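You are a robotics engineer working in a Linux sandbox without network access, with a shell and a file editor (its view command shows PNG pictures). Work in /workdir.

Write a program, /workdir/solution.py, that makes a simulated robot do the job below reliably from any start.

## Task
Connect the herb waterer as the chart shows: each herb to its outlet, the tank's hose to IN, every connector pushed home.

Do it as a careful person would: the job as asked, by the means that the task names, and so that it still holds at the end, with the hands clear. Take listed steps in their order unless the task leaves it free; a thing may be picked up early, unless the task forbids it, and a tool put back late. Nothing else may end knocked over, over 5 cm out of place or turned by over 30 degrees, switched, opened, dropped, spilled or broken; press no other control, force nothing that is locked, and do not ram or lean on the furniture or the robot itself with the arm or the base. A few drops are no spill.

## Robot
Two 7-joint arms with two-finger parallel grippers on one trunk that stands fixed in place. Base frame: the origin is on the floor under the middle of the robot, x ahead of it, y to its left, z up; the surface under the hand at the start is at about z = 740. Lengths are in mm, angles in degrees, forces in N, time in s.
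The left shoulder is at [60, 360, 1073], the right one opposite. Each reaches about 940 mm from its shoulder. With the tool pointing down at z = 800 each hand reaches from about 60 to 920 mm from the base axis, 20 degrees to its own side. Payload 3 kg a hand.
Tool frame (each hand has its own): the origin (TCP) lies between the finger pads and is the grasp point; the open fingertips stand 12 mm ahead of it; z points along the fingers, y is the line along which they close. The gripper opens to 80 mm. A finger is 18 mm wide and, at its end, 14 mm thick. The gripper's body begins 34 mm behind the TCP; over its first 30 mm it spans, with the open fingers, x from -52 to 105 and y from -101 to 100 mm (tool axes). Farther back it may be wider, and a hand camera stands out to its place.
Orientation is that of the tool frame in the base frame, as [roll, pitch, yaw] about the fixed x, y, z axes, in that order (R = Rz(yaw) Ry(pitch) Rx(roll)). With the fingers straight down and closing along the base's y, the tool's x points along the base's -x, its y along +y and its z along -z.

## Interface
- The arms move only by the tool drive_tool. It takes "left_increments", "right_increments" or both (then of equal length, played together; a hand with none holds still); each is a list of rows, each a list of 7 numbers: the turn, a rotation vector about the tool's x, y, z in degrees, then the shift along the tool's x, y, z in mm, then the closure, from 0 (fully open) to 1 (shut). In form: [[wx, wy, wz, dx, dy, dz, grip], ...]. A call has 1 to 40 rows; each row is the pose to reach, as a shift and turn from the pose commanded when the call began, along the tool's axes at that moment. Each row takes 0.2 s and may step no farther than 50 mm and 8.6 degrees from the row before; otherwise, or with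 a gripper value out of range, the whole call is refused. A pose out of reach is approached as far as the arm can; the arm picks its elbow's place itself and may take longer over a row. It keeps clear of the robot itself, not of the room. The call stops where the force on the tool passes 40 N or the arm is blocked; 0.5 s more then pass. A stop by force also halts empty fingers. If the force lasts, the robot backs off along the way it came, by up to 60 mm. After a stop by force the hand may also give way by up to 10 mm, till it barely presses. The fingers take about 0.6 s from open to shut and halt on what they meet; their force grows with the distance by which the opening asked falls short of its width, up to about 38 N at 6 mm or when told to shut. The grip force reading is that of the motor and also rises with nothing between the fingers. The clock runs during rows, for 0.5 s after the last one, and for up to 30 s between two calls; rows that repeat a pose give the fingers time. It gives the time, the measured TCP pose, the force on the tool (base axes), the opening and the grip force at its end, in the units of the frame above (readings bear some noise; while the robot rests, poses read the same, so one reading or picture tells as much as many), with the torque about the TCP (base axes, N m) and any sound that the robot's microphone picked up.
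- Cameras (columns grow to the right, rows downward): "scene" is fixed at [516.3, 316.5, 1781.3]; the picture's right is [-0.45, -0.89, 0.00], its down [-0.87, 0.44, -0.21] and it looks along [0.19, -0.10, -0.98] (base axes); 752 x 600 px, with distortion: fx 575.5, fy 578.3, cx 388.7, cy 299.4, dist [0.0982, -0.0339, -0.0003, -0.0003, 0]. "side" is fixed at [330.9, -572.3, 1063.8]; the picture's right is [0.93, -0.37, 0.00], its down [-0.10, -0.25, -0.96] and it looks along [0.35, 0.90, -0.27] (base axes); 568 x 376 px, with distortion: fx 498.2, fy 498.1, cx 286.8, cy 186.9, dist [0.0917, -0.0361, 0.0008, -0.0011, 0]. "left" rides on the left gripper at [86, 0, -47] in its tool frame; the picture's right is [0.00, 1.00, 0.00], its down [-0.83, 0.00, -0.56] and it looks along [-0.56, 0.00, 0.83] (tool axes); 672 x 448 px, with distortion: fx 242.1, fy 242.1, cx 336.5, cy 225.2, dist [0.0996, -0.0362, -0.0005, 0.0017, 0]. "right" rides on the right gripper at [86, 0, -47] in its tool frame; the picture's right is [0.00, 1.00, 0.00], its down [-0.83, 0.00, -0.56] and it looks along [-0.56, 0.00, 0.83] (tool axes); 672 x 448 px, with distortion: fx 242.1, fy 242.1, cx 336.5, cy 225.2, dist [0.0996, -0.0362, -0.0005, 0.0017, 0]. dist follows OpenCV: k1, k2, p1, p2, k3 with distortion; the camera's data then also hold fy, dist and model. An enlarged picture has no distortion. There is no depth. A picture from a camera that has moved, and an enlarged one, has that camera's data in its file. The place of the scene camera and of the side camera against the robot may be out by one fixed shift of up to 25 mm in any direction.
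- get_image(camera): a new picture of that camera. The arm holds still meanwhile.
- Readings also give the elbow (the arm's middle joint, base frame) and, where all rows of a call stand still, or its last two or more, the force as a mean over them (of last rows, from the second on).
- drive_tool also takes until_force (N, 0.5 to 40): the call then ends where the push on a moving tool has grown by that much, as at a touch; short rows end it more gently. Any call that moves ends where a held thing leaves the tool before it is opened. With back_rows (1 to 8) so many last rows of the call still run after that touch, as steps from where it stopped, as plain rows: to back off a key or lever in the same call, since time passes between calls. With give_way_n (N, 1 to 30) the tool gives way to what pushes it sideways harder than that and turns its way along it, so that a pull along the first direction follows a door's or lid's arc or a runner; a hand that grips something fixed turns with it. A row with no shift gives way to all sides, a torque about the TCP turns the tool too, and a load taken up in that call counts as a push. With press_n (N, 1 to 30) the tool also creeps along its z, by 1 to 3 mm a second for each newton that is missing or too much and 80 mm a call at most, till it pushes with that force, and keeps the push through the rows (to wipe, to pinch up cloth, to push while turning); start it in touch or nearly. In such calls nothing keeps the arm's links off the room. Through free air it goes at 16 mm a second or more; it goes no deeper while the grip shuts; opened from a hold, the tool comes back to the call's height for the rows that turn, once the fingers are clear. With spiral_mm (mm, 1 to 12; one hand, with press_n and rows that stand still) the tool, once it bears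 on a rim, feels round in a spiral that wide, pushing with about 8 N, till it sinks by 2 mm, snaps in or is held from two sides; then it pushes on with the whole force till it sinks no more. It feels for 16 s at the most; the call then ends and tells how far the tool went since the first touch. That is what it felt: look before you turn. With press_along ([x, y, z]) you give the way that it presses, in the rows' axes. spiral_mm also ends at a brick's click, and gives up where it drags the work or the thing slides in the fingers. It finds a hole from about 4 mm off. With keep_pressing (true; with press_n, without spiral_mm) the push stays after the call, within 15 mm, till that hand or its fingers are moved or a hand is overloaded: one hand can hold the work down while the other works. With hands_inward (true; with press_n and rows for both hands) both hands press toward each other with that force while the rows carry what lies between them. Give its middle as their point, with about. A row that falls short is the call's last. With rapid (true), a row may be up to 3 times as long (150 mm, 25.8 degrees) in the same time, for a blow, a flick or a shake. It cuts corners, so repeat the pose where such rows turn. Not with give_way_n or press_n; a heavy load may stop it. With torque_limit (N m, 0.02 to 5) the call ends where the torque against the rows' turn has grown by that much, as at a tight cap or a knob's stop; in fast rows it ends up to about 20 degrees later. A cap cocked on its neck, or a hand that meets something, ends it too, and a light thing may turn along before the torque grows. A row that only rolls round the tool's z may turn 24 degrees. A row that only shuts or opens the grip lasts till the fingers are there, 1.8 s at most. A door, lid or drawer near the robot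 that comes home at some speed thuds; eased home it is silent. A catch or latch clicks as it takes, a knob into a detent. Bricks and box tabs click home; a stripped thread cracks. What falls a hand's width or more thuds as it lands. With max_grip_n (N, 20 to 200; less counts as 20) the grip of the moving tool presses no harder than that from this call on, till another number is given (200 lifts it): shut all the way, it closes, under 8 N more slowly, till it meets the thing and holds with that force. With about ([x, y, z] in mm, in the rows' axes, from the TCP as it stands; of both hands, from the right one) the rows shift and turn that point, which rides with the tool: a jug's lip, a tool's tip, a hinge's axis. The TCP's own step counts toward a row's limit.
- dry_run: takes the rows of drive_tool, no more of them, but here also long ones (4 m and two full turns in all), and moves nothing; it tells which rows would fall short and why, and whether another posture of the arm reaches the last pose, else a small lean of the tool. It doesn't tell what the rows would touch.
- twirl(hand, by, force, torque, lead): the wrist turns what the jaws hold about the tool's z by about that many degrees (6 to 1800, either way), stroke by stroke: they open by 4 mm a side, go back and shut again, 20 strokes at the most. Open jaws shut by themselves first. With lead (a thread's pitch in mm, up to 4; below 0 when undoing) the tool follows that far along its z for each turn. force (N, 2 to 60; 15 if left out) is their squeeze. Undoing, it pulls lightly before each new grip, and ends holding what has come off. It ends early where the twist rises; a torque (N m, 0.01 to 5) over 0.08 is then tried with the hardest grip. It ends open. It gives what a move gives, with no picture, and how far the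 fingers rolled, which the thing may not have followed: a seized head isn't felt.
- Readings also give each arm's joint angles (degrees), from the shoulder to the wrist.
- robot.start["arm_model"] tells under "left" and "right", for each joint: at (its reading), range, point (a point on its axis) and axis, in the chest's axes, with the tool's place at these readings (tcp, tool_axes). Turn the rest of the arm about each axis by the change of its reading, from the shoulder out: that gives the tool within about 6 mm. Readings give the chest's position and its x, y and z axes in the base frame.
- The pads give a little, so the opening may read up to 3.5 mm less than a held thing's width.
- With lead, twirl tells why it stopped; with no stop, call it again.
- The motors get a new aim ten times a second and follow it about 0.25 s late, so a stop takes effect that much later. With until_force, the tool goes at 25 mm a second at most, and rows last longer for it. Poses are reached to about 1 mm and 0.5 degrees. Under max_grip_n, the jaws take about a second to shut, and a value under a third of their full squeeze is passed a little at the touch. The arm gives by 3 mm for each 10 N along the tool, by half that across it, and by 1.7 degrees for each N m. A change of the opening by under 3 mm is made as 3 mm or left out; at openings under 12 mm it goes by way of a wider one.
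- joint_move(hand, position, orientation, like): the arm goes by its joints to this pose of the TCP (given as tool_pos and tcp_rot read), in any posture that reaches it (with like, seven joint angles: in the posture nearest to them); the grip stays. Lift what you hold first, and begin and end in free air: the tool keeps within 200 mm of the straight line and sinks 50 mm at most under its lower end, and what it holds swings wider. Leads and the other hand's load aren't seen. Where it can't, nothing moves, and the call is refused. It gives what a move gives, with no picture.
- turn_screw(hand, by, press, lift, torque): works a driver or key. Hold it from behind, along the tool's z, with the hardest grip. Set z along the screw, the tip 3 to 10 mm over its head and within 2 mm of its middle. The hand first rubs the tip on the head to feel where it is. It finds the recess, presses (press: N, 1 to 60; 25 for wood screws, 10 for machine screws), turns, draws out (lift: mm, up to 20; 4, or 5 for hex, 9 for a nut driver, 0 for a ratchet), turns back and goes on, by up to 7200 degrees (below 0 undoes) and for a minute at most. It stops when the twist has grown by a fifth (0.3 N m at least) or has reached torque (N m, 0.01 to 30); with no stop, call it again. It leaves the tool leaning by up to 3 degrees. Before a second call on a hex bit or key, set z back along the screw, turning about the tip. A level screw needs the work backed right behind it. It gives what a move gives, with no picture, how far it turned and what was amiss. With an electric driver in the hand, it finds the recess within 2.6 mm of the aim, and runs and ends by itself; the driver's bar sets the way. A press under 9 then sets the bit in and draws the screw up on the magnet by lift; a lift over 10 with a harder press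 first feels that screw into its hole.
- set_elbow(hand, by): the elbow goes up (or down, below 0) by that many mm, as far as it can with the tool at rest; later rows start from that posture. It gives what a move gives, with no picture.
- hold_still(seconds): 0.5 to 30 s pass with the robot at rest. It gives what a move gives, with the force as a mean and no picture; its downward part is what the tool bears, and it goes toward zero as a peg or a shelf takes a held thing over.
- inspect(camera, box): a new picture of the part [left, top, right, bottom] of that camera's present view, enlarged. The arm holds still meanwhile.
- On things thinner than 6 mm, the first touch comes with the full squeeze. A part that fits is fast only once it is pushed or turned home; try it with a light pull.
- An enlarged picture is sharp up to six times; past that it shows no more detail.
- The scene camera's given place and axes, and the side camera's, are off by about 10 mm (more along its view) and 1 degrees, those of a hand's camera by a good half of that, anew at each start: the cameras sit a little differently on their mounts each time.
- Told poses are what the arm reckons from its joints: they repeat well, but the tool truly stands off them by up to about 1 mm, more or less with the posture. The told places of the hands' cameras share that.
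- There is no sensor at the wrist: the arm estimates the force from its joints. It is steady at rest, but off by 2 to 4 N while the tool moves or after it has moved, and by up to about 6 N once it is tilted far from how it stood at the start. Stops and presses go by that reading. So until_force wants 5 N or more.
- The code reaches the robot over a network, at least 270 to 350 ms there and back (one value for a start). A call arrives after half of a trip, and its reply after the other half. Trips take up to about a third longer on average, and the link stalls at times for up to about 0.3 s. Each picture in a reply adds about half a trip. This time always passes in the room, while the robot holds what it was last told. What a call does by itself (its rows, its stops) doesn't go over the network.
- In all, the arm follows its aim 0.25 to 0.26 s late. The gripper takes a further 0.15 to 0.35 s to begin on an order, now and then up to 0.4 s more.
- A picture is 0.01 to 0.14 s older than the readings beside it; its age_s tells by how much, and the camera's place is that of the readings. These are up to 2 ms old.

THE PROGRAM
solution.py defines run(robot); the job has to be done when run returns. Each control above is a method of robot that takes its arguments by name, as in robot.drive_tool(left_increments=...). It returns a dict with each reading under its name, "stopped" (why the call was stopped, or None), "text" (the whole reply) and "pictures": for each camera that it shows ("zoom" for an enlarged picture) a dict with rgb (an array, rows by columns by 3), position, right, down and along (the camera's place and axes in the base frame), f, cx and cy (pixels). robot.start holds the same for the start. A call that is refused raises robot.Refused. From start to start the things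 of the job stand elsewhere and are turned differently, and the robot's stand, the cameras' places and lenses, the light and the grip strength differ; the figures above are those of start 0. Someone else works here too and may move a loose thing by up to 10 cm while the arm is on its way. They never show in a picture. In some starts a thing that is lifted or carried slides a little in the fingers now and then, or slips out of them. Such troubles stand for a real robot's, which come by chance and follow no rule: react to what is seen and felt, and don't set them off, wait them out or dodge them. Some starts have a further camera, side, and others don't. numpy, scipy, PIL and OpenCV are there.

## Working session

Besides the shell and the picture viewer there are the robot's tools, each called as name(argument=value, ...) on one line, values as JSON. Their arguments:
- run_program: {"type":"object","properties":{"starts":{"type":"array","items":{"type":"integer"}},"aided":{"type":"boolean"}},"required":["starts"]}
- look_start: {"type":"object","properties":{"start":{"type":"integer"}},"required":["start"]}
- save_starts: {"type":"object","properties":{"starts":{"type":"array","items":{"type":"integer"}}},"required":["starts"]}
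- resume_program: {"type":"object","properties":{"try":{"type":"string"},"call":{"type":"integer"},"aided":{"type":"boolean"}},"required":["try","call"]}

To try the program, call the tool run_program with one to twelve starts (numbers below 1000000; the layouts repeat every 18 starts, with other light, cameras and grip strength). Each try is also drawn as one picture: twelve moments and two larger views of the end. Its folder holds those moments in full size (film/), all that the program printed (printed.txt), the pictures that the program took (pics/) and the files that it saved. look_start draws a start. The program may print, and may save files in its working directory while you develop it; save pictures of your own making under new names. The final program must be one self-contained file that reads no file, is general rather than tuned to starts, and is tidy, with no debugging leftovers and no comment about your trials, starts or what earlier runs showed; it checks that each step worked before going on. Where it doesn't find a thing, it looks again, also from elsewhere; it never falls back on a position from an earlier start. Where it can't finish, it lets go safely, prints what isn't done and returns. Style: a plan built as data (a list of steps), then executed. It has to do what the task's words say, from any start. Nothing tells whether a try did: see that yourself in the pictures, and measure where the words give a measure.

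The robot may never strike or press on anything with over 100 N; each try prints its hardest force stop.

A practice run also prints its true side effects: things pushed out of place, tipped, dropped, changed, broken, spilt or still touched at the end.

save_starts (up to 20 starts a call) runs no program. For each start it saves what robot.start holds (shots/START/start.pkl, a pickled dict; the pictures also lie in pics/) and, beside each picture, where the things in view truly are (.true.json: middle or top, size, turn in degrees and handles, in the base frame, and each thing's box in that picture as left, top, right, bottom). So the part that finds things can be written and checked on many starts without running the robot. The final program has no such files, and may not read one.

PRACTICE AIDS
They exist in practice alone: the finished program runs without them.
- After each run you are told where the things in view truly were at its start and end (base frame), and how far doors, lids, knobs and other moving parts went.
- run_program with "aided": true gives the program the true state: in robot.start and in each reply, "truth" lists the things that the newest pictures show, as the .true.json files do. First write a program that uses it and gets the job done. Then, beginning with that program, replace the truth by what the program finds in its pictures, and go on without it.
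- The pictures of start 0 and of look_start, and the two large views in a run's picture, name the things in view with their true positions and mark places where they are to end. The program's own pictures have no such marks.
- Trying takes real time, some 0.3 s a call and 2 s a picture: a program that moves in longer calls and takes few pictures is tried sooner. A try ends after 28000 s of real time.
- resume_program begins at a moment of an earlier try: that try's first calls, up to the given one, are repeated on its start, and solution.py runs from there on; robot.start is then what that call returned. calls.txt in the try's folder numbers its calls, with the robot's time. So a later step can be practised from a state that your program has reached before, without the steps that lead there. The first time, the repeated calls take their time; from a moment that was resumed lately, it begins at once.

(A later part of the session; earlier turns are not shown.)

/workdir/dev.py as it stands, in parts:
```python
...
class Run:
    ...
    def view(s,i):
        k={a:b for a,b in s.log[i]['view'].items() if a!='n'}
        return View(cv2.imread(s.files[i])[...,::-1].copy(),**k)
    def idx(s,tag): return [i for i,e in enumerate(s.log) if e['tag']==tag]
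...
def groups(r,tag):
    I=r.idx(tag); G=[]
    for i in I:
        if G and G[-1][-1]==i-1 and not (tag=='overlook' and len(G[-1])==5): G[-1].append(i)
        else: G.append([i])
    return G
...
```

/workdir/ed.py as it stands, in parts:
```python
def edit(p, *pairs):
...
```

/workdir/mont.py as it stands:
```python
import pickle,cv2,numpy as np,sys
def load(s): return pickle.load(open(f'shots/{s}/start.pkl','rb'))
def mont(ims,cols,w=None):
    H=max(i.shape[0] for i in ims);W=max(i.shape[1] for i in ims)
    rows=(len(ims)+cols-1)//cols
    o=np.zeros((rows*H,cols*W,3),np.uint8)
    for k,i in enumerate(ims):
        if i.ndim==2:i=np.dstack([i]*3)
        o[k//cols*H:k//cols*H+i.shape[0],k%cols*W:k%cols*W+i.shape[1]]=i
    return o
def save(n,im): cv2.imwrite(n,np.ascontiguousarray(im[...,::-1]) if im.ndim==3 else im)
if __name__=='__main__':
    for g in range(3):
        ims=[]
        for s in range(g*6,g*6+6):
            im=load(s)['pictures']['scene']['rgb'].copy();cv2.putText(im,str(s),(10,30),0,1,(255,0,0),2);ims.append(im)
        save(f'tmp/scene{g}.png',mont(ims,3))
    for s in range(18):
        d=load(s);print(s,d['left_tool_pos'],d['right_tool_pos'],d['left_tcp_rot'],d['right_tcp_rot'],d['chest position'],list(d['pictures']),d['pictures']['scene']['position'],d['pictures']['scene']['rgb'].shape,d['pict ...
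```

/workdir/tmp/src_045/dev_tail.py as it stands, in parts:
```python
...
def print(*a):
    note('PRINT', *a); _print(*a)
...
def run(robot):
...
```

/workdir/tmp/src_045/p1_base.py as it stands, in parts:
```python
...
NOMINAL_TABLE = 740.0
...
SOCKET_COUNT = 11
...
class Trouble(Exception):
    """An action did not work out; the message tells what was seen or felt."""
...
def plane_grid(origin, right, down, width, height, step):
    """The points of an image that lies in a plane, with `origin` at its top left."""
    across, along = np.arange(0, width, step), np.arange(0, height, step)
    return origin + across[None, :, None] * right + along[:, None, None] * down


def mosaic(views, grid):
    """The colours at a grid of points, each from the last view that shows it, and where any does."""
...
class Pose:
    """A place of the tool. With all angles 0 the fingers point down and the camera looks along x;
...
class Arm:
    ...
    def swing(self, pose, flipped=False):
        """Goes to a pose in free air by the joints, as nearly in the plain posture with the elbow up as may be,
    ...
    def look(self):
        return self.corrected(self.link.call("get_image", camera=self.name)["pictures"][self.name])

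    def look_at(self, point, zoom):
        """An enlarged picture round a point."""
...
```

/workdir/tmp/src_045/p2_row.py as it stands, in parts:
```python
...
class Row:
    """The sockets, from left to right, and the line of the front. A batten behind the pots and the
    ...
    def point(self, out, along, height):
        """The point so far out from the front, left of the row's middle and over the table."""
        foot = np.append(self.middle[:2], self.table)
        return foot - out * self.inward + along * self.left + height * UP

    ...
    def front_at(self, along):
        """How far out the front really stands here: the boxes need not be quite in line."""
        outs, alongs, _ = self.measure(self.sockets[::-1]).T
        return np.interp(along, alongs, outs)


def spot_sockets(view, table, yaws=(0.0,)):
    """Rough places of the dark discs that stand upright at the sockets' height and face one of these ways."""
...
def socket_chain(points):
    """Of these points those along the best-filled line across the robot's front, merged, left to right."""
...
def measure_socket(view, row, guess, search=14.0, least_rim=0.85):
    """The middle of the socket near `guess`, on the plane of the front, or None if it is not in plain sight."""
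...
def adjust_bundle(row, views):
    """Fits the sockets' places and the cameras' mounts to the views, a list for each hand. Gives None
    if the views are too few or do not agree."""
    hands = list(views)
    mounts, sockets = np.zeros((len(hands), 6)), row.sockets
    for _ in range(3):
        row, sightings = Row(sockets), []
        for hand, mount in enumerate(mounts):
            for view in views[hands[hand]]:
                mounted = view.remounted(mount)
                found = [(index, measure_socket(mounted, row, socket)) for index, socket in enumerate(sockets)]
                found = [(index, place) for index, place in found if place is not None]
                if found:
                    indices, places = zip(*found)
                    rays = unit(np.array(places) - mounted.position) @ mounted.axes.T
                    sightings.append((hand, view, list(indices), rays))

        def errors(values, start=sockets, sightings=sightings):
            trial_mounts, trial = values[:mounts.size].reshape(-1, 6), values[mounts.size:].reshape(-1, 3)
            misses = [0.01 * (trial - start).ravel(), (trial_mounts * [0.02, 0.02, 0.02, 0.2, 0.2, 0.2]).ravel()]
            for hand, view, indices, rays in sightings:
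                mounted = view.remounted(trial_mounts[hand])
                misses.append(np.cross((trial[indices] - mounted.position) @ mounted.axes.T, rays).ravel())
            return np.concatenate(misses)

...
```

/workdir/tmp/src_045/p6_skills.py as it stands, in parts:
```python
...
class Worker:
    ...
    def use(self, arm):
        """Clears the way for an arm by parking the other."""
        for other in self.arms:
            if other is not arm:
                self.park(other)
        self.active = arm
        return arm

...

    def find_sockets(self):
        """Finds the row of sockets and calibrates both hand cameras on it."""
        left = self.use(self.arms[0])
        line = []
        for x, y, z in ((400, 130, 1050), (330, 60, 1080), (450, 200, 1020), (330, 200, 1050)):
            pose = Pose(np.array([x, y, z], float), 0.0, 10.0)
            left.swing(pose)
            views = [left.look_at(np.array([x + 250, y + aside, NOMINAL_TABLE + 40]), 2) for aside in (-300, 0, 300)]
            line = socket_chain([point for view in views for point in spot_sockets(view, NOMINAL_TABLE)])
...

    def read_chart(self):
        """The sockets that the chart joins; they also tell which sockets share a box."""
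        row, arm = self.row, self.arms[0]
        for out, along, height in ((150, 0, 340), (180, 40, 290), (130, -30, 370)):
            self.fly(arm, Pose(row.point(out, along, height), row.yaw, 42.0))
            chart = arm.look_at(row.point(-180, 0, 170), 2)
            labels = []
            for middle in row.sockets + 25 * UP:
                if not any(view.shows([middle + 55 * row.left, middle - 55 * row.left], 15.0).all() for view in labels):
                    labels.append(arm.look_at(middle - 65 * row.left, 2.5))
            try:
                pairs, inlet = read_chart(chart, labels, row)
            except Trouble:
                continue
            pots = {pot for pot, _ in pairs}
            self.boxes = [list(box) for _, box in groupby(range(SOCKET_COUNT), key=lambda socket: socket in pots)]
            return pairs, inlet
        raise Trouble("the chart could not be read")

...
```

View /workdir/tmp/a.png

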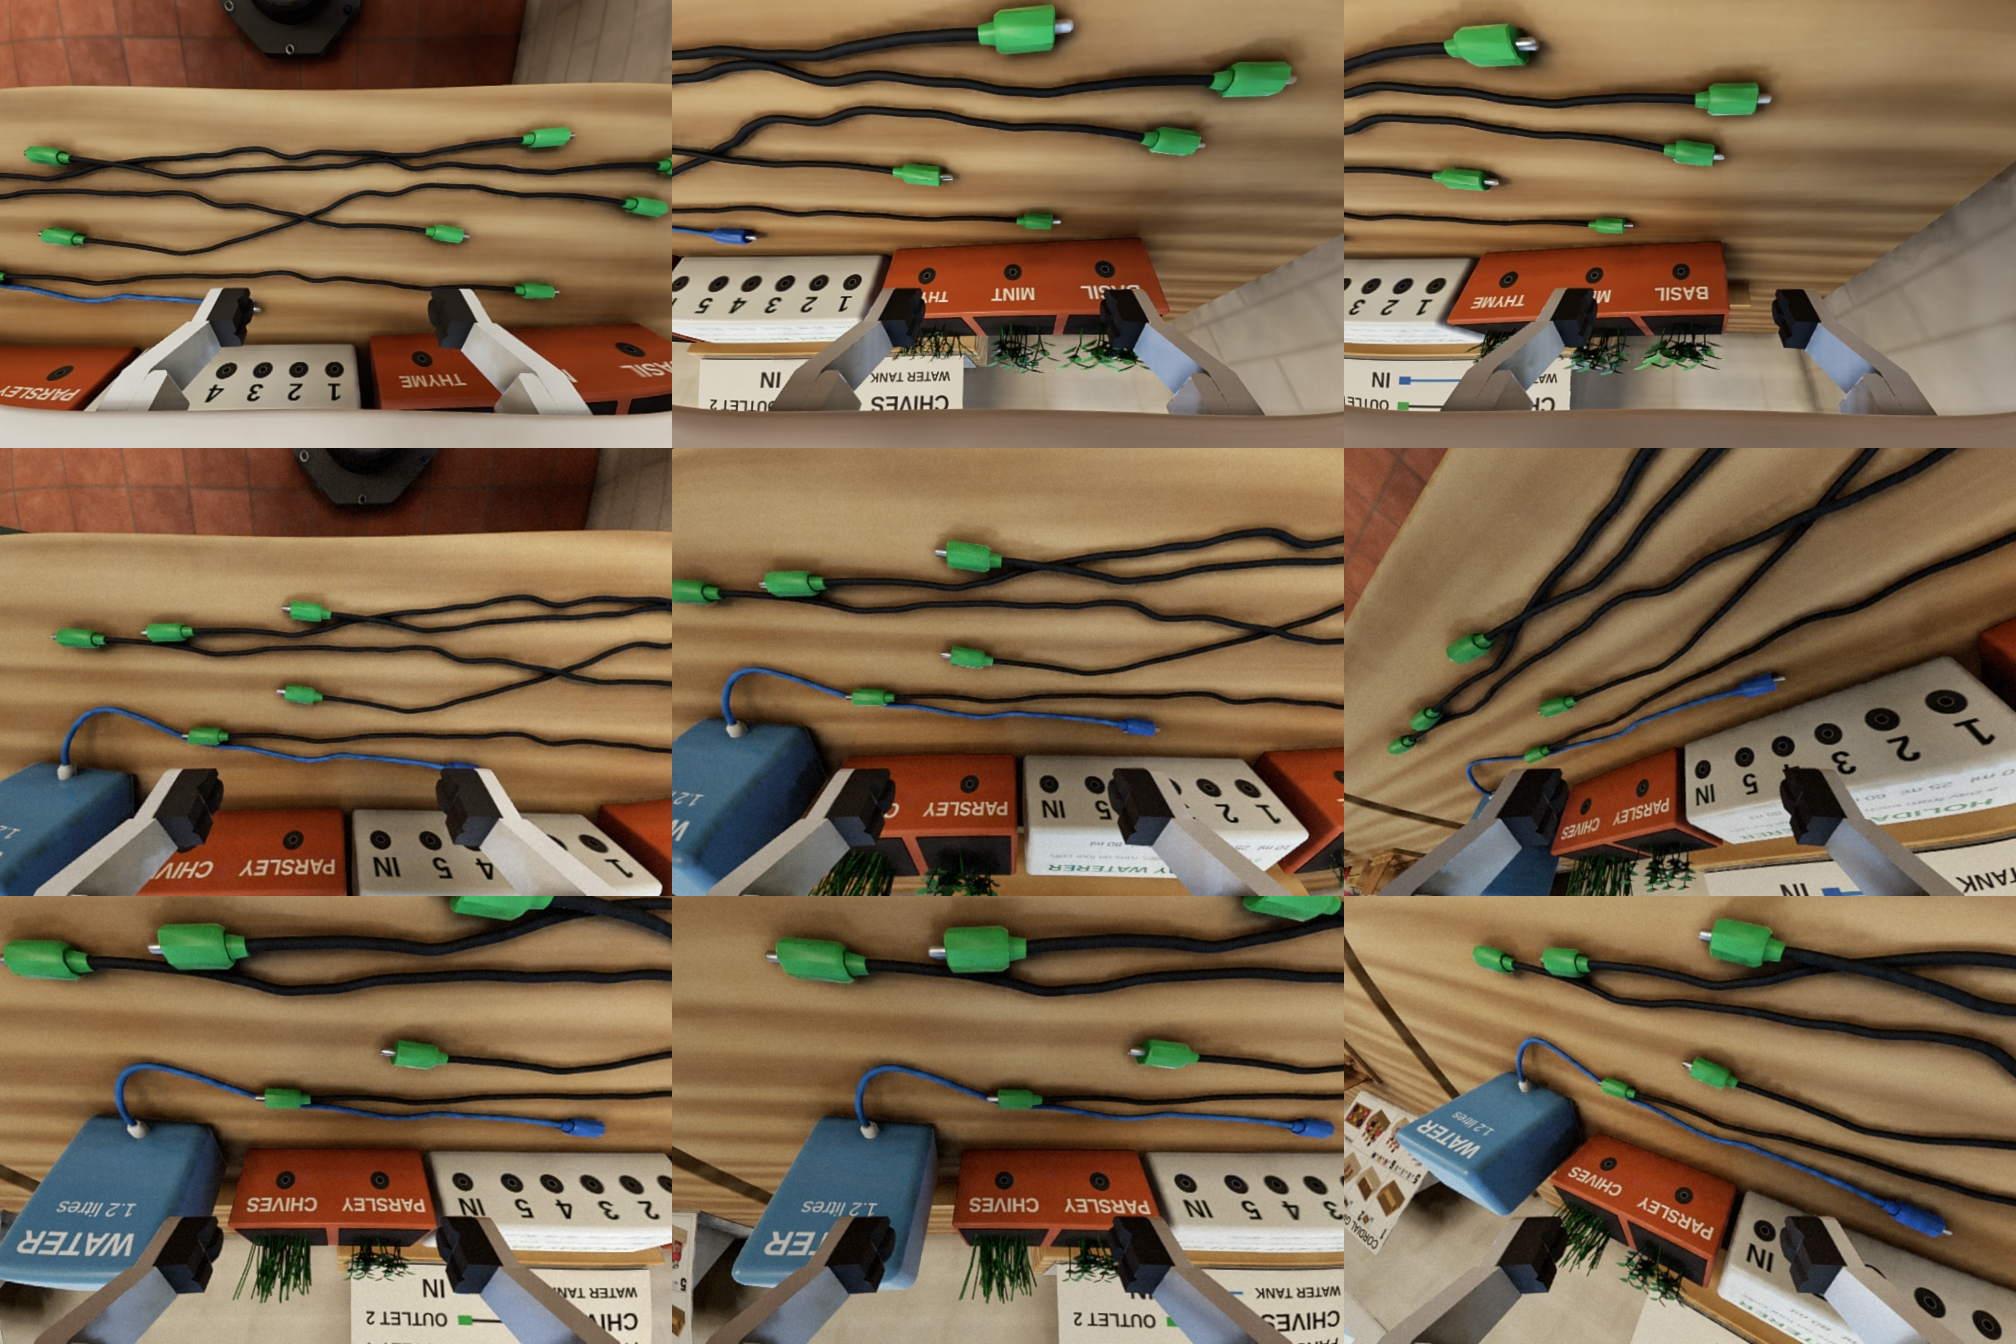

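```bash
cd /workdir; cat > /tmp/e1.py <<'EOF'
from ed import edit
edit('src/p2_row.py',
('''    """Fits the sockets' places and the cameras' mounts to the views, a list for each hand. Gives None
    if the views are too few or do not agree."""
''','''    """Fits the sockets' places and the cameras' mounts to the views, a list for each hand, beginning with
    the sockets that stand too far apart to be mixed up. Gives None if the views are too few or do not agree."""
'''),
('''    for _ in range(3):
        row, sightings = Row(sockets), []
''','''    gaps = np.sort(np.linalg.norm(sockets[:, None] - sockets, axis=2))[:, 1]
    for search in (32.0, 24.0, 14.0, 14.0):
        row, sightings = Row(sockets), []
'''),
('''                found = [(index, measure_socket(mounted, row, socket)) for index, socket in enumerate(sockets)]
''','''                found = [(index, measure_socket(mounted, row, sockets[index], search))
                         for index in np.flatnonzero(gaps > 2.2 * search)]
'''),
('''            misses = [0.01 * (trial - start).ravel(), (trial_mounts * [0.02, 0.02, 0.02, 0.2, 0.2, 0.2]).ravel()]
''','''            misses = [0.01 * (trial - start - 0.9 * (trial - start).mean(axis=0)).ravel(),
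                      (trial_mounts * [0.02, 0.02, 0.02, 0.2, 0.2, 0.2]).ravel()]
'''))
EOF
PYTHONPATH=. python /tmp/e1.py
cat > t15.py <<'EOF'
import sys
from dev import *
for name in sys.argv[1:]:
    r=Run(name); I=r.idx('find_sockets')
    n0=len(I)%18
    line=socket_chain([p for i in range(n0-3,n0) for p in spot_sockets(r.view(i),NOMINAL_TABLE)])
    V={'left':[],'right':[]}
    for i in range(n0,n0+18): V[r.log[i]['hand']].append(r.view(i))
    t=time.time(); f=adjust_bundle(Row(line),V); t=time.time()-t
    if f is None: print(name,'NONE'); continue
    true=f[0].sockets
    out=[]
    for d in ([-28,10,0],[28,-10,0],[-20,-18,0]):
        g=adjust_bundle(Row(true+d),V)
        out.append(None if g is None else round(float(np.abs(g[0].sockets-true).max()),1))
    old=r.notes.get('sockets')
    print(name,len(I),(line-true).mean(axis=0),None if old is None else round(float(np.abs(old-true).max()),2),out,round(t,1),flush=True)
EOF
python t15.py 045_start245 045_start24{1,2,3,4,6} > tmp/o1.txt & python t15.py 044_start2{35,36,37,38,39,40} > tmp/o2.txt; wait; cat tmp/o1.txt tmp/o2.txt
```

```text
045_start245 57 [-22.5   6.1   0.1] None [0.0, 0.0, 0.0] 7.7
045_start241 21 [-2.3 -6.8  0.4] 0.0 [0.0, 0.0, 0.0] 5.2
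045_start242 21 [-5.3  5.  -0.5] 0.08 [0.0, 0.1, 0.1] 7.2
045_start243 21 [ 1.6 -0.2  0.8] 0.01 [0.0, 0.0, 0.0] 5.7
045_start244 21 [-11.1  -8.7  -0.6] 0.03 [0.0, 0.0, 0.0] 8.8
045_start246 21 [-14.1  -1.1   0.6] 0.28 [0.0, 0.0, 0.0] 8.7
044_start235 21 [-6.2 -3.8 -0.2] 0.01 [0.0, 0.0, 0.0] 7.1
044_start236 21 [-1.4  4.5 -0.8] 0.0 [0.0, 0.0, 0.0] 5.5
044_start237 21 [ 0.8  4.6 -0.1] 0.01 [0.0, 0.0, 0.0] 6.1
044_start238 21 [-1.5 -5.9 -0.3] 0.0 [0.0, 0.0, 0.0] 5.7
044_start239 21 [-6.   8.2 -0.3] 0.03 [0.0, 0.0, 0.0] 7.2
044_start240 21 [ 2.6 -3.2 -0.4] 0.01 [0.0, 0.0, 0.0] 5.9
```

```bash
cd /workdir; cat > /tmp/e2.py <<'EOF'
from ed import edit
edit('src/p6_skills.py',
(('    def find_sockets(self):','    def read_chart(self):'),'''    def views_of_front(self, arm, row, shift):
        """Views of the sockets on an arm's side, from many directions."""
        middle, far = (60, 230) if arm.side > 0 else (-190, -110)
        self.use(arm)
        for out, along, height, yaw, tilt, roll in (
                (130, 0, 170, 0, -20, 0), (140, 0, 150, 0, 0, 0), (130, -120 * arm.side, 130, 35 * arm.side, 10, 0),
                (130, 0, 140, 0, 10, 25), (130, 0, 140, 0, 10, -25), (100, 0, 100, 0, 20, 0),
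                (130, 120 * arm.side, 130, -35 * arm.side, 10, 0),
                (130, 0.8 * far, 130, 0, 20, 0), (130, 1.25 * far, 130, 0, 20, 0)):
            along += middle + shift
            arm.swing(Pose(row.point(out + max(row.front_at(along), 0), along, height), row.yaw + yaw, tilt, roll))
            yield arm.look()

    def find_sockets(self):
        """Finds the row of sockets and calibrates both hand cameras on it."""
        for x, y, z, shift in ((400, 130, 1050, 0), (330, 60, 1080, 45), (450, 200, 1020, -45), (330, 200, 1050, 20)):
            left = self.use(self.arms[0])
            left.swing(Pose(np.array([x, y, z], float), 0.0, 10.0))
            views = [left.look_at(np.array([x + 250, y + aside, NOMINAL_TABLE + 40]), 2) for aside in (-300, 0, 300)]
            line = socket_chain([point for view in views for point in spot_sockets(view, NOMINAL_TABLE)])
            if len(line) != SOCKET_COUNT:
                continue
            row = Row(line)
            fit = adjust_bundle(row, {arm.name: list(self.views_of_front(arm, row, shift)) for arm in self.arms})
            if fit:
                self.row, mounts = fit
                for arm in self.arms:
                    arm.mount = mounts[arm.name]
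                return
        raise Trouble(f"the row of {SOCKET_COUNT} sockets was not found")

    def read_chart(self):'''))
EOF
cat ed.py; PYTHONPATH=. python /tmp/e2.py; sed -n 150,205p src/p6_skills.py; grep -E "ORDER|MOVE|haul|PRINT|relay" runs/045_start243/events.txt | cut -c1-220; cat sv3.py
```

```text
def edit(p, *pairs):
    s=open(p).read()
    for a,b in pairs:
        if isinstance(a,tuple):
            i=s.index(a[0]); j=s.index(a[1],i) if a[1] else len(s); s=s[:i]+b+s[j:]
        else:
            assert s.count(a)==1,(p,a,s.count(a)); s=s.replace(a,b)
    open(p,'w').write(s)
        for socket in self.plugged:
            hits |= low & (np.abs(along - alongs[socket]) < 8 + margin)
        return not hits.any()

    # Finding things.

    def views_of_front(self, arm, row, shift):
        """Views of the sockets on an arm's side, from many directions."""
        middle, far = (60, 230) if arm.side > 0 else (-190, -110)
        self.use(arm)
        for out, along, height, yaw, tilt, roll in (
                (130, 0, 170, 0, -20, 0), (140, 0, 150, 0, 0, 0), (130, -120 * arm.side, 130, 35 * arm.side, 10, 0),
                (130, 0, 140, 0, 10, 25), (130, 0, 140, 0, 10, -25), (100, 0, 100, 0, 20, 0),
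                (130, 120 * arm.side, 130, -35 * arm.side, 10, 0),
                (130, 0.8 * far, 130, 0, 20, 0), (130, 1.25 * far, 130, 0, 20, 0)):
            along += middle + shift
            arm.swing(Pose(row.point(out + max(row.front_at(along), 0), along, height), row.yaw + yaw, tilt, roll))
            yield arm.look()

    def find_sockets(self):
        """Finds the row of sockets and calibrates both hand cameras on it."""
        for x, y, z, shift in ((400, 130, 1050, 0), (330, 60, 1080, 45), (450, 200, 1020, -45), (330, 200, 1050, 20)):
            left = self.use(self.arms[0])
            left.swing(Pose(np.array([x, y, z], float), 0.0, 10.0))
            views = [left.look_at(np.array([x + 250, y + aside, NOMINAL_TABLE + 40]), 2) for aside in (-300, 0, 300)]
            line = socket_chain([point for view in views for point in spot_sockets(view, NOMINAL_TABLE)])
            if len(line) != SOCKET_COUNT:
                continue
            row = Row(line)
            fit = adjust_bundle(row, {arm.name: list(self.views_of_front(arm, row, shift)) for arm in self.arms})
            if fit:
                self.row, mounts = fit
                for arm in self.arms:
                    arm.mount = mounts[arm.name]
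                return
        raise Trouble(f"the row of {SOCKET_COUNT} sockets was not found")

    def read_chart(self):    def read_chart(self):
        """The sockets that the chart joins; they also tell which sockets share a box."""
        row, arm = self.row, self.arms[0]
        for out, along, height in ((150, 0, 340), (180, 40, 290), (130, -30, 370)):
            self.fly(arm, Pose(row.point(out, along, height), row.yaw, 42.0))
            chart = arm.look_at(row.point(-180, 0, 170), 2)
            labels = []
            for middle in row.sockets + 25 * UP:
                if not any(view.shows([middle + 55 * row.left, middle - 55 * row.left], 15.0).all() for view in labels):
                    labels.append(arm.look_at(middle - 65 * row.left, 2.5))
            try:
                pairs, inlet = read_chart(chart, labels, row)
            except Trouble:
                continue
            pots = {pot for pot, _ in pairs}
            self.boxes = [list(box) for _, box in groupby(range(SOCKET_COUNT), key=lambda socket: socket in pots)]
            return pairs, inlet
        raise Trouble("the chart could not be read")

[95 p46 t180] ORDER 222 [((4, 10), 92), ((8,), 60), ((0, 5), 115), ((1, 7), 150), ((6, 9), 245), ((2, 3), 144)]
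[95 p46 t180] MOVE pot 5 to outlet 2 10 [  94.7 -309.     7.5] 268 90 [90, 90, 90, 90, 90] 11 280.00
[109 p51 t212] ORDER 225 [((4, 10), 91), ((8,), 59), ((0, 5), 114), ((1, 7), 149), ((6, 9), 244), ((2, 3), 142)]
[109 p51 t212] MOVE pot 5 to outlet 2 10 [ 121.7 -304.     7.5] 252 85 [85, 90, 90, 90, 85] 11 279.00
[139 p62 t271] MOVE pot 5 to outlet 2 4 [ 85.5 165.4   7.6] 87 75 [75, 90, 75, 90, 87] 10 279.00
[152 p67 t300] MOVE pot 5 to outlet 2 4 [132.4 166.8   7.5] 91 87 [87, 90, 90, 87, 90] 10 281.00
[183 p78 t362] ORDER 253 [((8,), 60), ((0, 5), 130), ((1, 7), 153), ((2, 3), 245), ((6, 9), 155)]
[183 p78 t362] MOVE the tank's hose t 8 [ 59.6 -55.4   7.5] 88 None [90, 90, 90, 90] 9 279.00
[195 p83 t388] ORDER 256 [((8,), 102), ((1, 7), 155), ((0, 5), 142), ((2, 3), 244), ((6, 9), 154)]
[195 p83 t388] MOVE the tank's hose t 8 [138.8 -61.8   7.6] 106 None [90, 90, 90, 90] 9 278.00
[229 p94 t457] ORDER 264 [((1, 7), 156), ((0, 5), 140), ((2, 3), 244), ((6, 9), 154)]
[229 p94 t457] MOVE pot 2 to outlet 5 1 [170.8 231.8   7.6] 99 90 [90, 90, 90, 90] 8 279.00
[259 p105 t516] MOVE pot 2 to outlet 5 7 [ 143.9 -233.2    7.6] 270 28 [28, 88, 90, 28] 7 280.00
[288 p116 t572] ORDER 182 [((0, 5), 138), ((2, 3), 244), ((6, 9), 170)]
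[288 p116 t572] MOVE pot 1 to outlet 3 0 [131.3 357.7   7.5] 86 90 [90, 90, 90] 6 279.00
[322 p127 t639] MOVE pot 1 to outlet 3 5 [ 111.2 -130.4    7.6] 278 49 [49, 49, 90] 5 280.00
[335 p132 t664] MOVE pot 1 to outlet 3 5 [ 140.7 -133.2    7.6] 271 52 [52, 52, 90] 5 279.00
[347 p137 t686] MOVE pot 1 to outlet 3 5 [ 169.9 -137.3    7.6] 265 53 [53, 90, 53] 5 279.00
[378 p148 t743] ORDER 115 [((2, 3), 245), ((6, 9), 172)]
[378 p148 t743] MOVE pot 3 to outlet 1 2 [240.9 251.3   7.6] 89 90 [90, 90] 4 279.00
[407 p159 t803] MOVE pot 3 to outlet 1 3 [ 250.  -309.2    7.6] 275 90 [90, 90] 3 281.00
[438 p170 t877] PRINT pot 4 to outlet 4 (from the left): no loose tube is in sight
[446 p175 t885] haul left [ 96.2 377.6   3.  227.4 116.1  35.  130.1  87.   35. ] 35.26 20
[454 p175 t907] hauled left [130.3  86.9  35.2] [55.3 12.  -0.1] F[-2.7 -0.7  0.1] o5.4
[465 p180 t919] PRINT pot 4 to outlet 4 (from the left): no loose tube is in sight
[473 p185 t928] PRINT pot 4 to outlet 4 (from the left): no loose tube is in sight
[481 p190 t937] PRINT pot 4 to outlet 4 (from the left): no loose tube is in sight
[527 p209 t1008] PRINT pot 4 to outlet 4 (from the left): no loose tube is in sight
[535 p214 t1016] PRINT pot 4 to outlet 4 (from the left): no loose tube is in sight
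[543 p219 t1024] PRINT pot 4 to outlet 4 (from the left): no loose tube is in sight
[551 p224 t1032] PRINT pot 4 to outlet 4 (from the left): no loose tube is in sight
[597 p243 t1102] PRINT pot 4 to outlet 4 (from the left): no loose tube is in sight
[605 p248 t1110] PRINT pot 4 to outlet 4 (from the left): no loose tube is in sight
[613 p253 t1118] PRINT pot 4 to outlet 4 (from the left): no loose tube is in sight
[621 p258 t1127] PRINT pot 4 to outlet 4 (from the left): no loose tube is in sight
[661 p272 t1195] PRINT Not done: pot 4 to outlet 4 (from the left)
from dev import *
# usage: sv3.py run k,k  out0 out1 along0 along1 : larger mosaics
name=sys.argv[1]; r=Run(name);row=Row(r.notes['sockets']);G=groups(r,'overlook')
o0,o1,a0,a1=map(float,sys.argv[3:7]) if len(sys.argv)>3 else (-120,320,-520,420)
ims=[]
for k in map(int,sys.argv[2].split(',')):
    im=mosaic([r.view(i) for i in G[k]],plane_grid(row.point(o0,a1,3),-row.left,-row.inward,a1-a0,o1-o0,.8))[0]
    cv2.putText(im,name[-4:]+':'+str(k)+' p'+str(G[k][0]),(3,im.shape[0]-6),0,.5,(255,255,0),1);ims.append(im)
save('tmp/a.png',mont(ims,1))
print([ (k,g[0]) for k,g in enumerate(G)])
```

```bash
cd /workdir; sed -i 's/    def read_chart(self):    def read_chart(self):/    def read_chart(self):/' src/p6_skills.py; sed -i 's/^                if f.f_code.co_name.startswith/&/' src/dev_tail.py; cat sv2.py; python sv2.py 045_start243:14,15,16,17,18,19; cat src/p5_trace.py
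```

```text
from dev import *
# usage: sv2.py run:k,k,k run:k ...
ims=[]
for a in sys.argv[1:]:
    name,ks=a.split(':'); r=Run(name);row=Row(r.notes['sockets']);G=groups(r,'overlook')
    g=plane_grid(row.point(-30,540,3),-row.left,-row.inward,1080,350,1.9)
    for k in (map(int,ks.split(',')) if ks else range(len(G))):
        im=mosaic([r.view(i) for i in G[k]],plane_grid(row.point(-30,540,3),-row.left,-row.inward,1080,350,.95))[0]
        im=cv2.resize(im,None,fx=.5,fy=.5,interpolation=cv2.INTER_AREA)
        cv2.putText(im,name[-4:]+':'+str(k),(3,im.shape[0]-6),0,.5,(255,255,0),1);ims.append(im)
save('tmp/a.png',mont(ims,3))


# ------------------------------------------------------------------- tubes

TUBE_LENGTH, HOSE_LENGTH = 554.0, 400.0
STRIDE = 5.0
TURNS = np.radians([0, -3, 3, -7, 7, -12, 12, -19, 19, -28, 28])
NO_PATH = 90.0


def thin_out(points, ways, costs):
    """The states of a search to go on with: the cheapest, but not so many from one place that a
    bundle of tubes could crowd out the branches that leave it."""
    def cells(states, size, angle):
        indices = np.round(np.column_stack([points[states, :2] / size, ways[states] / angle]))
        return indices.astype(np.int64) @ [1 << 32, 1 << 16, 1]

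    order = np.argsort(costs)
    order = order[costs[order] < costs[order[0]] + 25]
    order = order[np.sort(np.unique(cells(order, 1.5, 0.1), return_index=True)[1])]
    regions = cells(order, 8.0, 0.5)
    grouped = np.argsort(regions, kind="stable")
    ranks = np.empty(len(order))
    ranks[grouped] = np.arange(len(order)) - np.searchsorted(regions[grouped], regions[grouped])
    return order[np.argsort(costs[order] + 0.7 * ranks)[:700]]


def spread_along(survey, likeness, start):
    """A beam search along the tube behind a connector. It pays for leaving the black and for bending,
    and yields its places, bearings (in radians), costs and history at each stride."""
    raised = start.position[2] - survey.row.table - TUBE_RADIUS
    places = start.point(TAIL)[None, :2] + np.outer([0, -1.5, 1.5], heading(start.yaw + 90)[:2])
    ways, costs, history = np.full(3, np.radians(start.yaw + 180)), np.zeros(3), []
    falling_for, height = 20.0 + 2.8 * raised, raised
    for count in range(1, int((TUBE_LENGTH + 45) / STRIDE)):
        lower = raised * (0.5 + 0.5 * np.cos(np.pi * min(count * STRIDE / falling_for, 1.0)))
        stride, height = np.sqrt(STRIDE ** 2 - (height - lower) ** 2), lower
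        parents = np.repeat(np.arange(len(ways)), len(TURNS))
        turns = np.tile(TURNS, len(ways))
        ways = ways[parents] + turns
        steps = stride * np.column_stack([np.cos(ways), np.sin(ways)])
        points = np.column_stack([places[parents] + steps, np.full(len(ways), survey.row.table + TUBE_RADIUS + height)])
        halfway = points - np.column_stack([steps / 2, np.zeros(len(ways))])
        black = sample(likeness, survey.pixels(np.stack([halfway, points]))).mean(axis=0)
        costs = costs[parents] + 2.5 * (1 - black) + 5.0 * turns ** 2
        kept = thin_out(points, ways, costs)
        places, ways, costs = points[kept, :2], ways[kept], costs[kept]
        history.append((points[kept], parents[kept]))
        yield places, ways, costs, history


def follow_tube(survey, start, goals, likeness):
    """For each goal the cost and the points of the likeliest tube of the known length from the start's
    boot to the goal's."""
    leeway = 4.0 + 0.2 * (start.position[2] - survey.row.table - TUBE_RADIUS)
    best = [(NO_PATH, None)] * len(goals)
    for places, ways, costs, history in spread_along(survey, likeness, start):
        length = len(history) * STRIDE
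        for index, goal in enumerate(goals if length >= TUBE_LENGTH - 50 else ()):
            gaps = goal.point(TAIL)[:2] - places
            ahead, beside = gaps @ goal.axis[:2], gaps @ heading(goal.yaw + 90)[:2]
            totals = (costs + (beside / 3) ** 2 + (np.maximum(np.abs(ahead) - 4, 0) / 2) ** 2
                      + (wrap(np.degrees(ways) - goal.yaw) / 20) ** 2 + ((length + ahead - TUBE_LENGTH) / leeway) ** 2)
            if totals.min() < best[index][0]:
                best[index] = (totals.min(), path_to(totals.argmin(), history))
    return best


def first_stretch(survey, connector):
    """The points of the tube or hose behind a connector, as far as can be told without its other end."""
    likeness = survey.middles if connector.colour == "green" else cv2.blur(survey.blue.astype(np.float32), (5, 5))
    return path_to(0, next(islice(spread_along(survey, likeness, connector), 44, None))[-1])


def hanging_tube(survey, other_ends):
    """The points, from the table's edge on, of the tube that joins one of these ends to a connector
    that is seen to hang over the edge, or None."""
    green = (tint(cv2.GaussianBlur(survey.rgb, (0, 0), 0.7), "green") > 0.05) & survey.beyond
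    crowding = cv2.GaussianBlur(green.astype(np.float32), (0, 0), 3.0)
    if crowding.max() < 0.4:
        return None
    hanging = survey.points(np.array(np.unravel_index(crowding.argmax(), crowding.shape)[::-1]))
    least, path = NO_PATH, None
    for end in other_ends:
        for _, ways, costs, history in spread_along(survey, survey.middles, end):
            points = history[-1][0]
            gaps = hanging - points
            totals = (costs - 0.15 * len(history) + np.linalg.norm(gaps, axis=1) / 20
                      + (wrap(np.degrees(np.arctan2(gaps[:, 1], gaps[:, 0]) - ways)) / 40) ** 2)
            totals[survey.row.measure(points)[:, 0] < survey.edge - 5] = np.inf
            if totals.min() < least:
                least, path = totals.min(), path_to(totals.argmin(), history)[::-1]
    return None if path is None else path[survey.row.measure(path)[:, 0] < survey.edge]


def reach_of(row, one, other, length=TUBE_LENGTH):
    """How far out from the front a tube reaches that bows outward between two points."""
    (out, along, _), (other_out, other_along, _) = row.measure([one, other])
    chord = max(np.hypot(out - other_out, along - other_along), 1.0)
    bulge = 0.43 * np.sqrt(max(length ** 2 - chord ** 2, 0.0)) * abs(along - other_along) / chord
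    parts = np.linspace(0, 1, 21)
    return np.max(out + (other_out - out) * parts + 4 * bulge * parts * (1 - parts))


def path_to(state, history):
    """The points that led the search to one of its latest states."""
    path = []
    for points, parents in reversed(history):
        path.append(points[state])
        state = parents[state]
    return np.array(path[::-1])


@dataclass(eq=False)
class Tube:
    """Two connectors that seem joined, how sure that is, and the tube's points from the first on."""
    ends: tuple
    sureness: float
    path: np.ndarray

    @property
    def points(self):
        return np.vstack([self.ends[0].position, self.path, self.ends[1].position])

    def other_end(self, end):
        return self.ends[self.ends[0] is end]

    def path_from(self, end):
        return self.path if end is self.ends[0] else self.path[::-1]


def pairings(indices):
    """All ways to pair an even number of indices."""
    if not indices:
        return [[]]
    first, rest = indices[0], indices[1:]
    return [[(first, other)] + more for other in rest for more in pairings([k for k in rest if k != other])]


def recognise(earlier, present):
    """For each earlier connector the index of the present one that it is, and how sure that is."""
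    def unlikeness(a, b):
        moved = np.linalg.norm(a.position - b.position) / 4 + abs(wrap(a.yaw - b.yaw)) / 12
        return 4.0 * np.log1p(moved ** 2)

    costs = np.array([[unlikeness(a, b) for b in present] + [40.0] * len(earlier) for a in earlier])
    rows, columns = linear_sum_assignment(costs)
    known = {}
    for index, match in zip(rows, columns):
        if match < len(present):
            barred = costs.copy()
            barred[index, match] = 1e3
            known[earlier[index]] = match, barred[linear_sum_assignment(barred)].sum() - costs[rows, columns].sum()
    return known


def find_tubes(survey, ends, expected, earlier_tubes):
    """Pairs the ends by the tubes that are seen now, and by which of them were joined before. Where
    fewer ends are seen than expected, stand-ins take the places of the missing ones."""
    likeness = survey.middles.copy()
    for connector in survey.connectors:
        likeness = np.maximum(likeness, np.float32(0.6) * cv2.dilate(survey.silhouette(connector), disc_kernel(2)))
    seen, count = len(ends), max(expected, len(ends) + len(ends) % 2)
    costs, paths = np.full((count, count), NO_PATH), {}
    for a, start in enumerate(ends[:-1]):
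        for b, (cost, path) in enumerate(follow_tube(survey, start, ends[a + 1:], likeness), a + 1):
            costs[a, b], paths[a, b] = cost, np.zeros((0, 3)) if path is None else path
    costs = 12.0 * np.log1p((costs - min(costs.min(), 35.0)) / 8.0)
    costs[:seen, seen:], costs[seen:] = 8.0, 0.0
    known = recognise([end for tube in earlier_tubes for end in tube.ends], ends) if earlier_tubes and ends else {}
    for tube in earlier_tubes:
        found = sorted(known[end] for end in tube.ends if end in known)
        if found:
            partner = found[1][0] if len(found) == 2 else slice(seen, None)
            costs[found[0][0], partner] -= min(tube.sureness / 2, 20.0 * len(found), *(sure for _, sure in found))
    ways = np.array(pairings(list(range(count))))
    totals = costs[ways[..., 0], ways[..., 1]].sum(axis=1)
    tubes = []
    for a, b in ways[totals.argmin()]:
        if b < seen:
            without = totals[~np.all(ways == (a, b), axis=2).any(axis=1)]
            sureness = without.min(initial=totals.min() + NO_PATH) - totals.min()
            tubes.append(Tube((ends[a], ends[b]), sureness, paths[a, b]))
    return tubes
```

View /workdir/tmp/a.png

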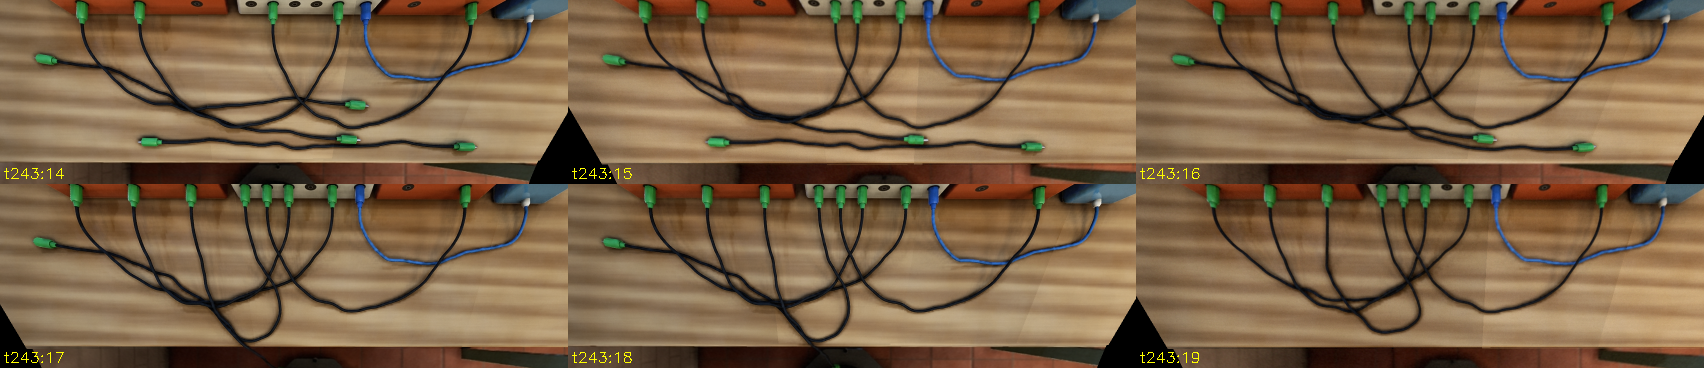

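```bash
cd /workdir; for d in runs/040_* runs/044_* runs/045_*; do [ -f $d/events.txt ] && echo $(basename $d) $(grep MOVE $d/events.txt | sed -E 's/.*MOVE (.{17}) ([0-9]+) .*/\2/' | uniq | tr '\n' ' ') "| n=$(grep -c MOVE $d/events.txt) fails=$(grep -c PRINT $d/events.txt) haul=$(grep -c 'haul ' $d/events.txt) caught=$(grep -c caught $d/events.txt)" $(tail -1 $d/events.txt | cut -c1-60); done; cat t4.py
```

```text
040_start219 0 5 10 4 8 1 7 9 2 | n=24 fails=15 haul=0 caught=2 [590 p223 t1111] PRINT Not done: pot 1 to outlet 3 (from the
040_start225 10 4 8 0 5 8 7 1 9 6 2 3 | n=20 fails=1 haul=0 caught=0 [572 p211 t1142] PRINT All connectors are home.
040_start228 10 4 8 0 5 8 7 1 2 3 9 6 | n=16 fails=1 haul=0 caught=0 [506 p186 t1018] PRINT All connectors are home.
040_start232 0 5 8 7 1 10 4 2 3 9 6 | n=17 fails=2 haul=0 caught=0 [547 p197 t1085] PRINT All connectors are home.
044_start235 10 4 2 3 8 0 5 8 7 1 9 6 | n=16 fails=1 haul=0 caught=0 [518 p195 t1005] PRINT All connectors are home.
044_start236 10 4 8 1 7 0 5 2 3 9 6 | n=19 fails=2 haul=0 caught=0 [603 p226 t1207] PRINT All connectors are home.
044_start237 0 5 10 4 8 1 7 9 6 2 3 | n=16 fails=1 haul=0 caught=0 [588 p217 t1195] PRINT All connectors are home.
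044_start238 10 4 8 1 7 9 6 2 3 0 5 | n=16 fails=2 haul=0 caught=0 [548 p208 t1088] PRINT All connectors are home.
044_start239 10 4 8 7 0 5 1 7 9 6 2 3 2 | n=20 fails=2 haul=0 caught=0 [624 p219 t1227] PRINT All connectors are home.
044_start240 10 8 10 1 7 1 10 4 9 6 0 5 2 3 | n=21 fails=1 haul=0 caught=0 [638 p231 t1264] PRINT All connectors are home.
045_start241 10 4 8 1 7 0 5 2 3 9 6 | n=18 fails=2 haul=0 caught=0 [542 p201 t1042] PRINT All connectors are home.
045_start242 10 4 8 7 1 0 5 2 3 9 6 | n=17 fails=1 haul=0 caught=0 [553 p203 t1104] PRINT All connectors are home.
045_start243 10 4 8 1 7 0 5 2 3 | n=14 fails=13 haul=1 caught=0 [661 p272 t1195] PRINT Not done: pot 4 to outlet 4 (from the
045_start244 10 4 0 5 8 7 1 2 3 9 6 | n=14 fails=1 haul=0 caught=0 [509 p187 t975] PRINT All connectors are home.
045_start245 | n=0 fails=1 haul=0 caught=0 [119 p57 t193] PRINT Not done: the views of the sockets do n
045_start246 10 4 8 0 5 8 1 7 9 6 2 3 | n=17 fails=1 haul=0 caught=0 [557 p199 t1120] PRINT All connectors are home.
from dev import *
class FakeArm(Arm):
    def __init__(s,name): s.name=name; s.side=SIDE[name]
def worker(row,pl):
    w=Worker.__new__(Worker); w.arms=[FakeArm('left'),FakeArm('right')]; w.active=w.arms[0]; w.row=row; w.boxes=BOXES
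    w.tank=np.zeros((0,2)); w.pushed_back=set(); w.plugged=pl; w.tubes=[]; w.unpaired=[]; w.failed_at=[]; w.raked_at=[]; w.slid_to=[]; w.pulled_out_for=[]
    return w
import dev
dev.note=lambda *a: print('   ',*a)
def decide(r,k,tubes=(),draw=None):
    views,row,pl=state(r,k); w=worker(row,pl); w.tubes=list(tubes)
    plan=make_plan(PAIRS,8)
    t=time.time()
    w.overlook=lambda a=0: views; S=w.survey([s for st in plan if st.colour=='green' and not st.is_plugged(w) for s in st.sockets],0)
    print(k,'plugged',list(pl),'n',len(S.connectors),'edge',round(S.edge),'sure',[round(t.sureness) for t in w.tubes],'unp',len(w.unpaired),'tank',S.tank.max(axis=0,initial=-999),'t %.1f'%(time.time()-t))
    p=hanging_tube(S,w.unpaired)
    if p is not None: print('   hanging',len(p),row.measure(p[[0,-1]]).ravel())
    steps=sorted([s for s in plan if not s.is_plugged(w)],key=lambda step: step.colour == "green" and not set(step.sockets) & set(w.plugged))
    t=time.time()
    c=None
    try:
        if steps:
            step,c,sock=next_move(w,S,plan)
            g=w.direct_grip(c,sock,S)
            print('   ->',step.name[:18],sock,row.measure(c.position),round(c.yaw),g and (g.arm.name,g.rise),'t %.1f'%(time.time()-t))
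    except Trouble as e: print('   T',e)
    if draw is not None:
        im=draw_survey(S,1.0)
        for j,tb in enumerate(w.tubes):
            cv2.polylines(im,[np.round(S.pixels(tb.points)).astype(np.int32)],False,[(255,0,0),(0,255,255),(255,128,0),(255,255,255),(0,128,255),(0,255,0)][j],1)
        if c: cv2.circle(im,tuple(np.round(S.pixels(c.position)).astype(int).tolist()),25,(255,255,0),2)
        cv2.putText(im,str(k),(5,370),0,.7,(255,255,0),2)
        draw.append(cv2.resize(im,None,fx=.75,fy=.75,interpolation=cv2.INTER_AREA))
    return w,S
if __name__=='__main__':
    r=Run(sys.argv[1]); ims=[]; tubes=[]
    ks=list(map(int,sys.argv[2:])) or range(len(groups(r,'overlook')))
    for k in ks:
        w,S=decide(r,k,tubes,ims); tubes=w.tubes
    save('tmp/a.png',mont(ims,2))
```

```bash
cd /workdir; cat > sv4.py <<'EOF'
from dev import *
# surveys round the plugging of a socket: sv4.py socket run...
ims=[]; sock=int(sys.argv[1])
for name in sys.argv[2:]:
    r=Run(name);row=Row(r.notes['sockets']);G=groups(r,'overlook')
    k0=next((k for k,g in enumerate(G) if sock in r.log[g[0]]['plugged']),None)
    if k0 is None: continue
    for k in (k0-2,k0-1,k0):
        im=mosaic([r.view(i) for i in G[k]],plane_grid(row.point(-30,540,3),-row.left,-row.inward,1080,350,.95))[0]
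        im=cv2.resize(im,None,fx=.5,fy=.5,interpolation=cv2.INTER_AREA)
        cv2.putText(im,name[-4:]+':'+str(k),(3,im.shape[0]-6),0,.5,(255,255,0),1);ims.append(im)
save('tmp/a.png',mont(ims,3))
EOF
python sv4.py 3 040_start228 040_start232 044_start235 044_start236 044_start238 045_start241 045_start242 045_start244; for s in 044_start235 044_start236 044_start237 045_start241 045_start246; do grep PRINT runs/$s/events.txt | cut -c1-150; done
```

```text
[518 p195 t1005] PRINT All connectors are home.
[100 p47 t189] PRINT pot 5 to outlet 2 (from the left): the left hand does not reach [422. 482. 801.]
[603 p226 t1207] PRINT All connectors are home.
[588 p217 t1195] PRINT All connectors are home.
[108 p49 t188] PRINT pot 5 to outlet 2 (from the left): the left hand's opening of 0.0 mm shows a bad grip
[542 p201 t1042] PRINT All connectors are home.
[557 p199 t1120] PRINT All connectors are home.
```

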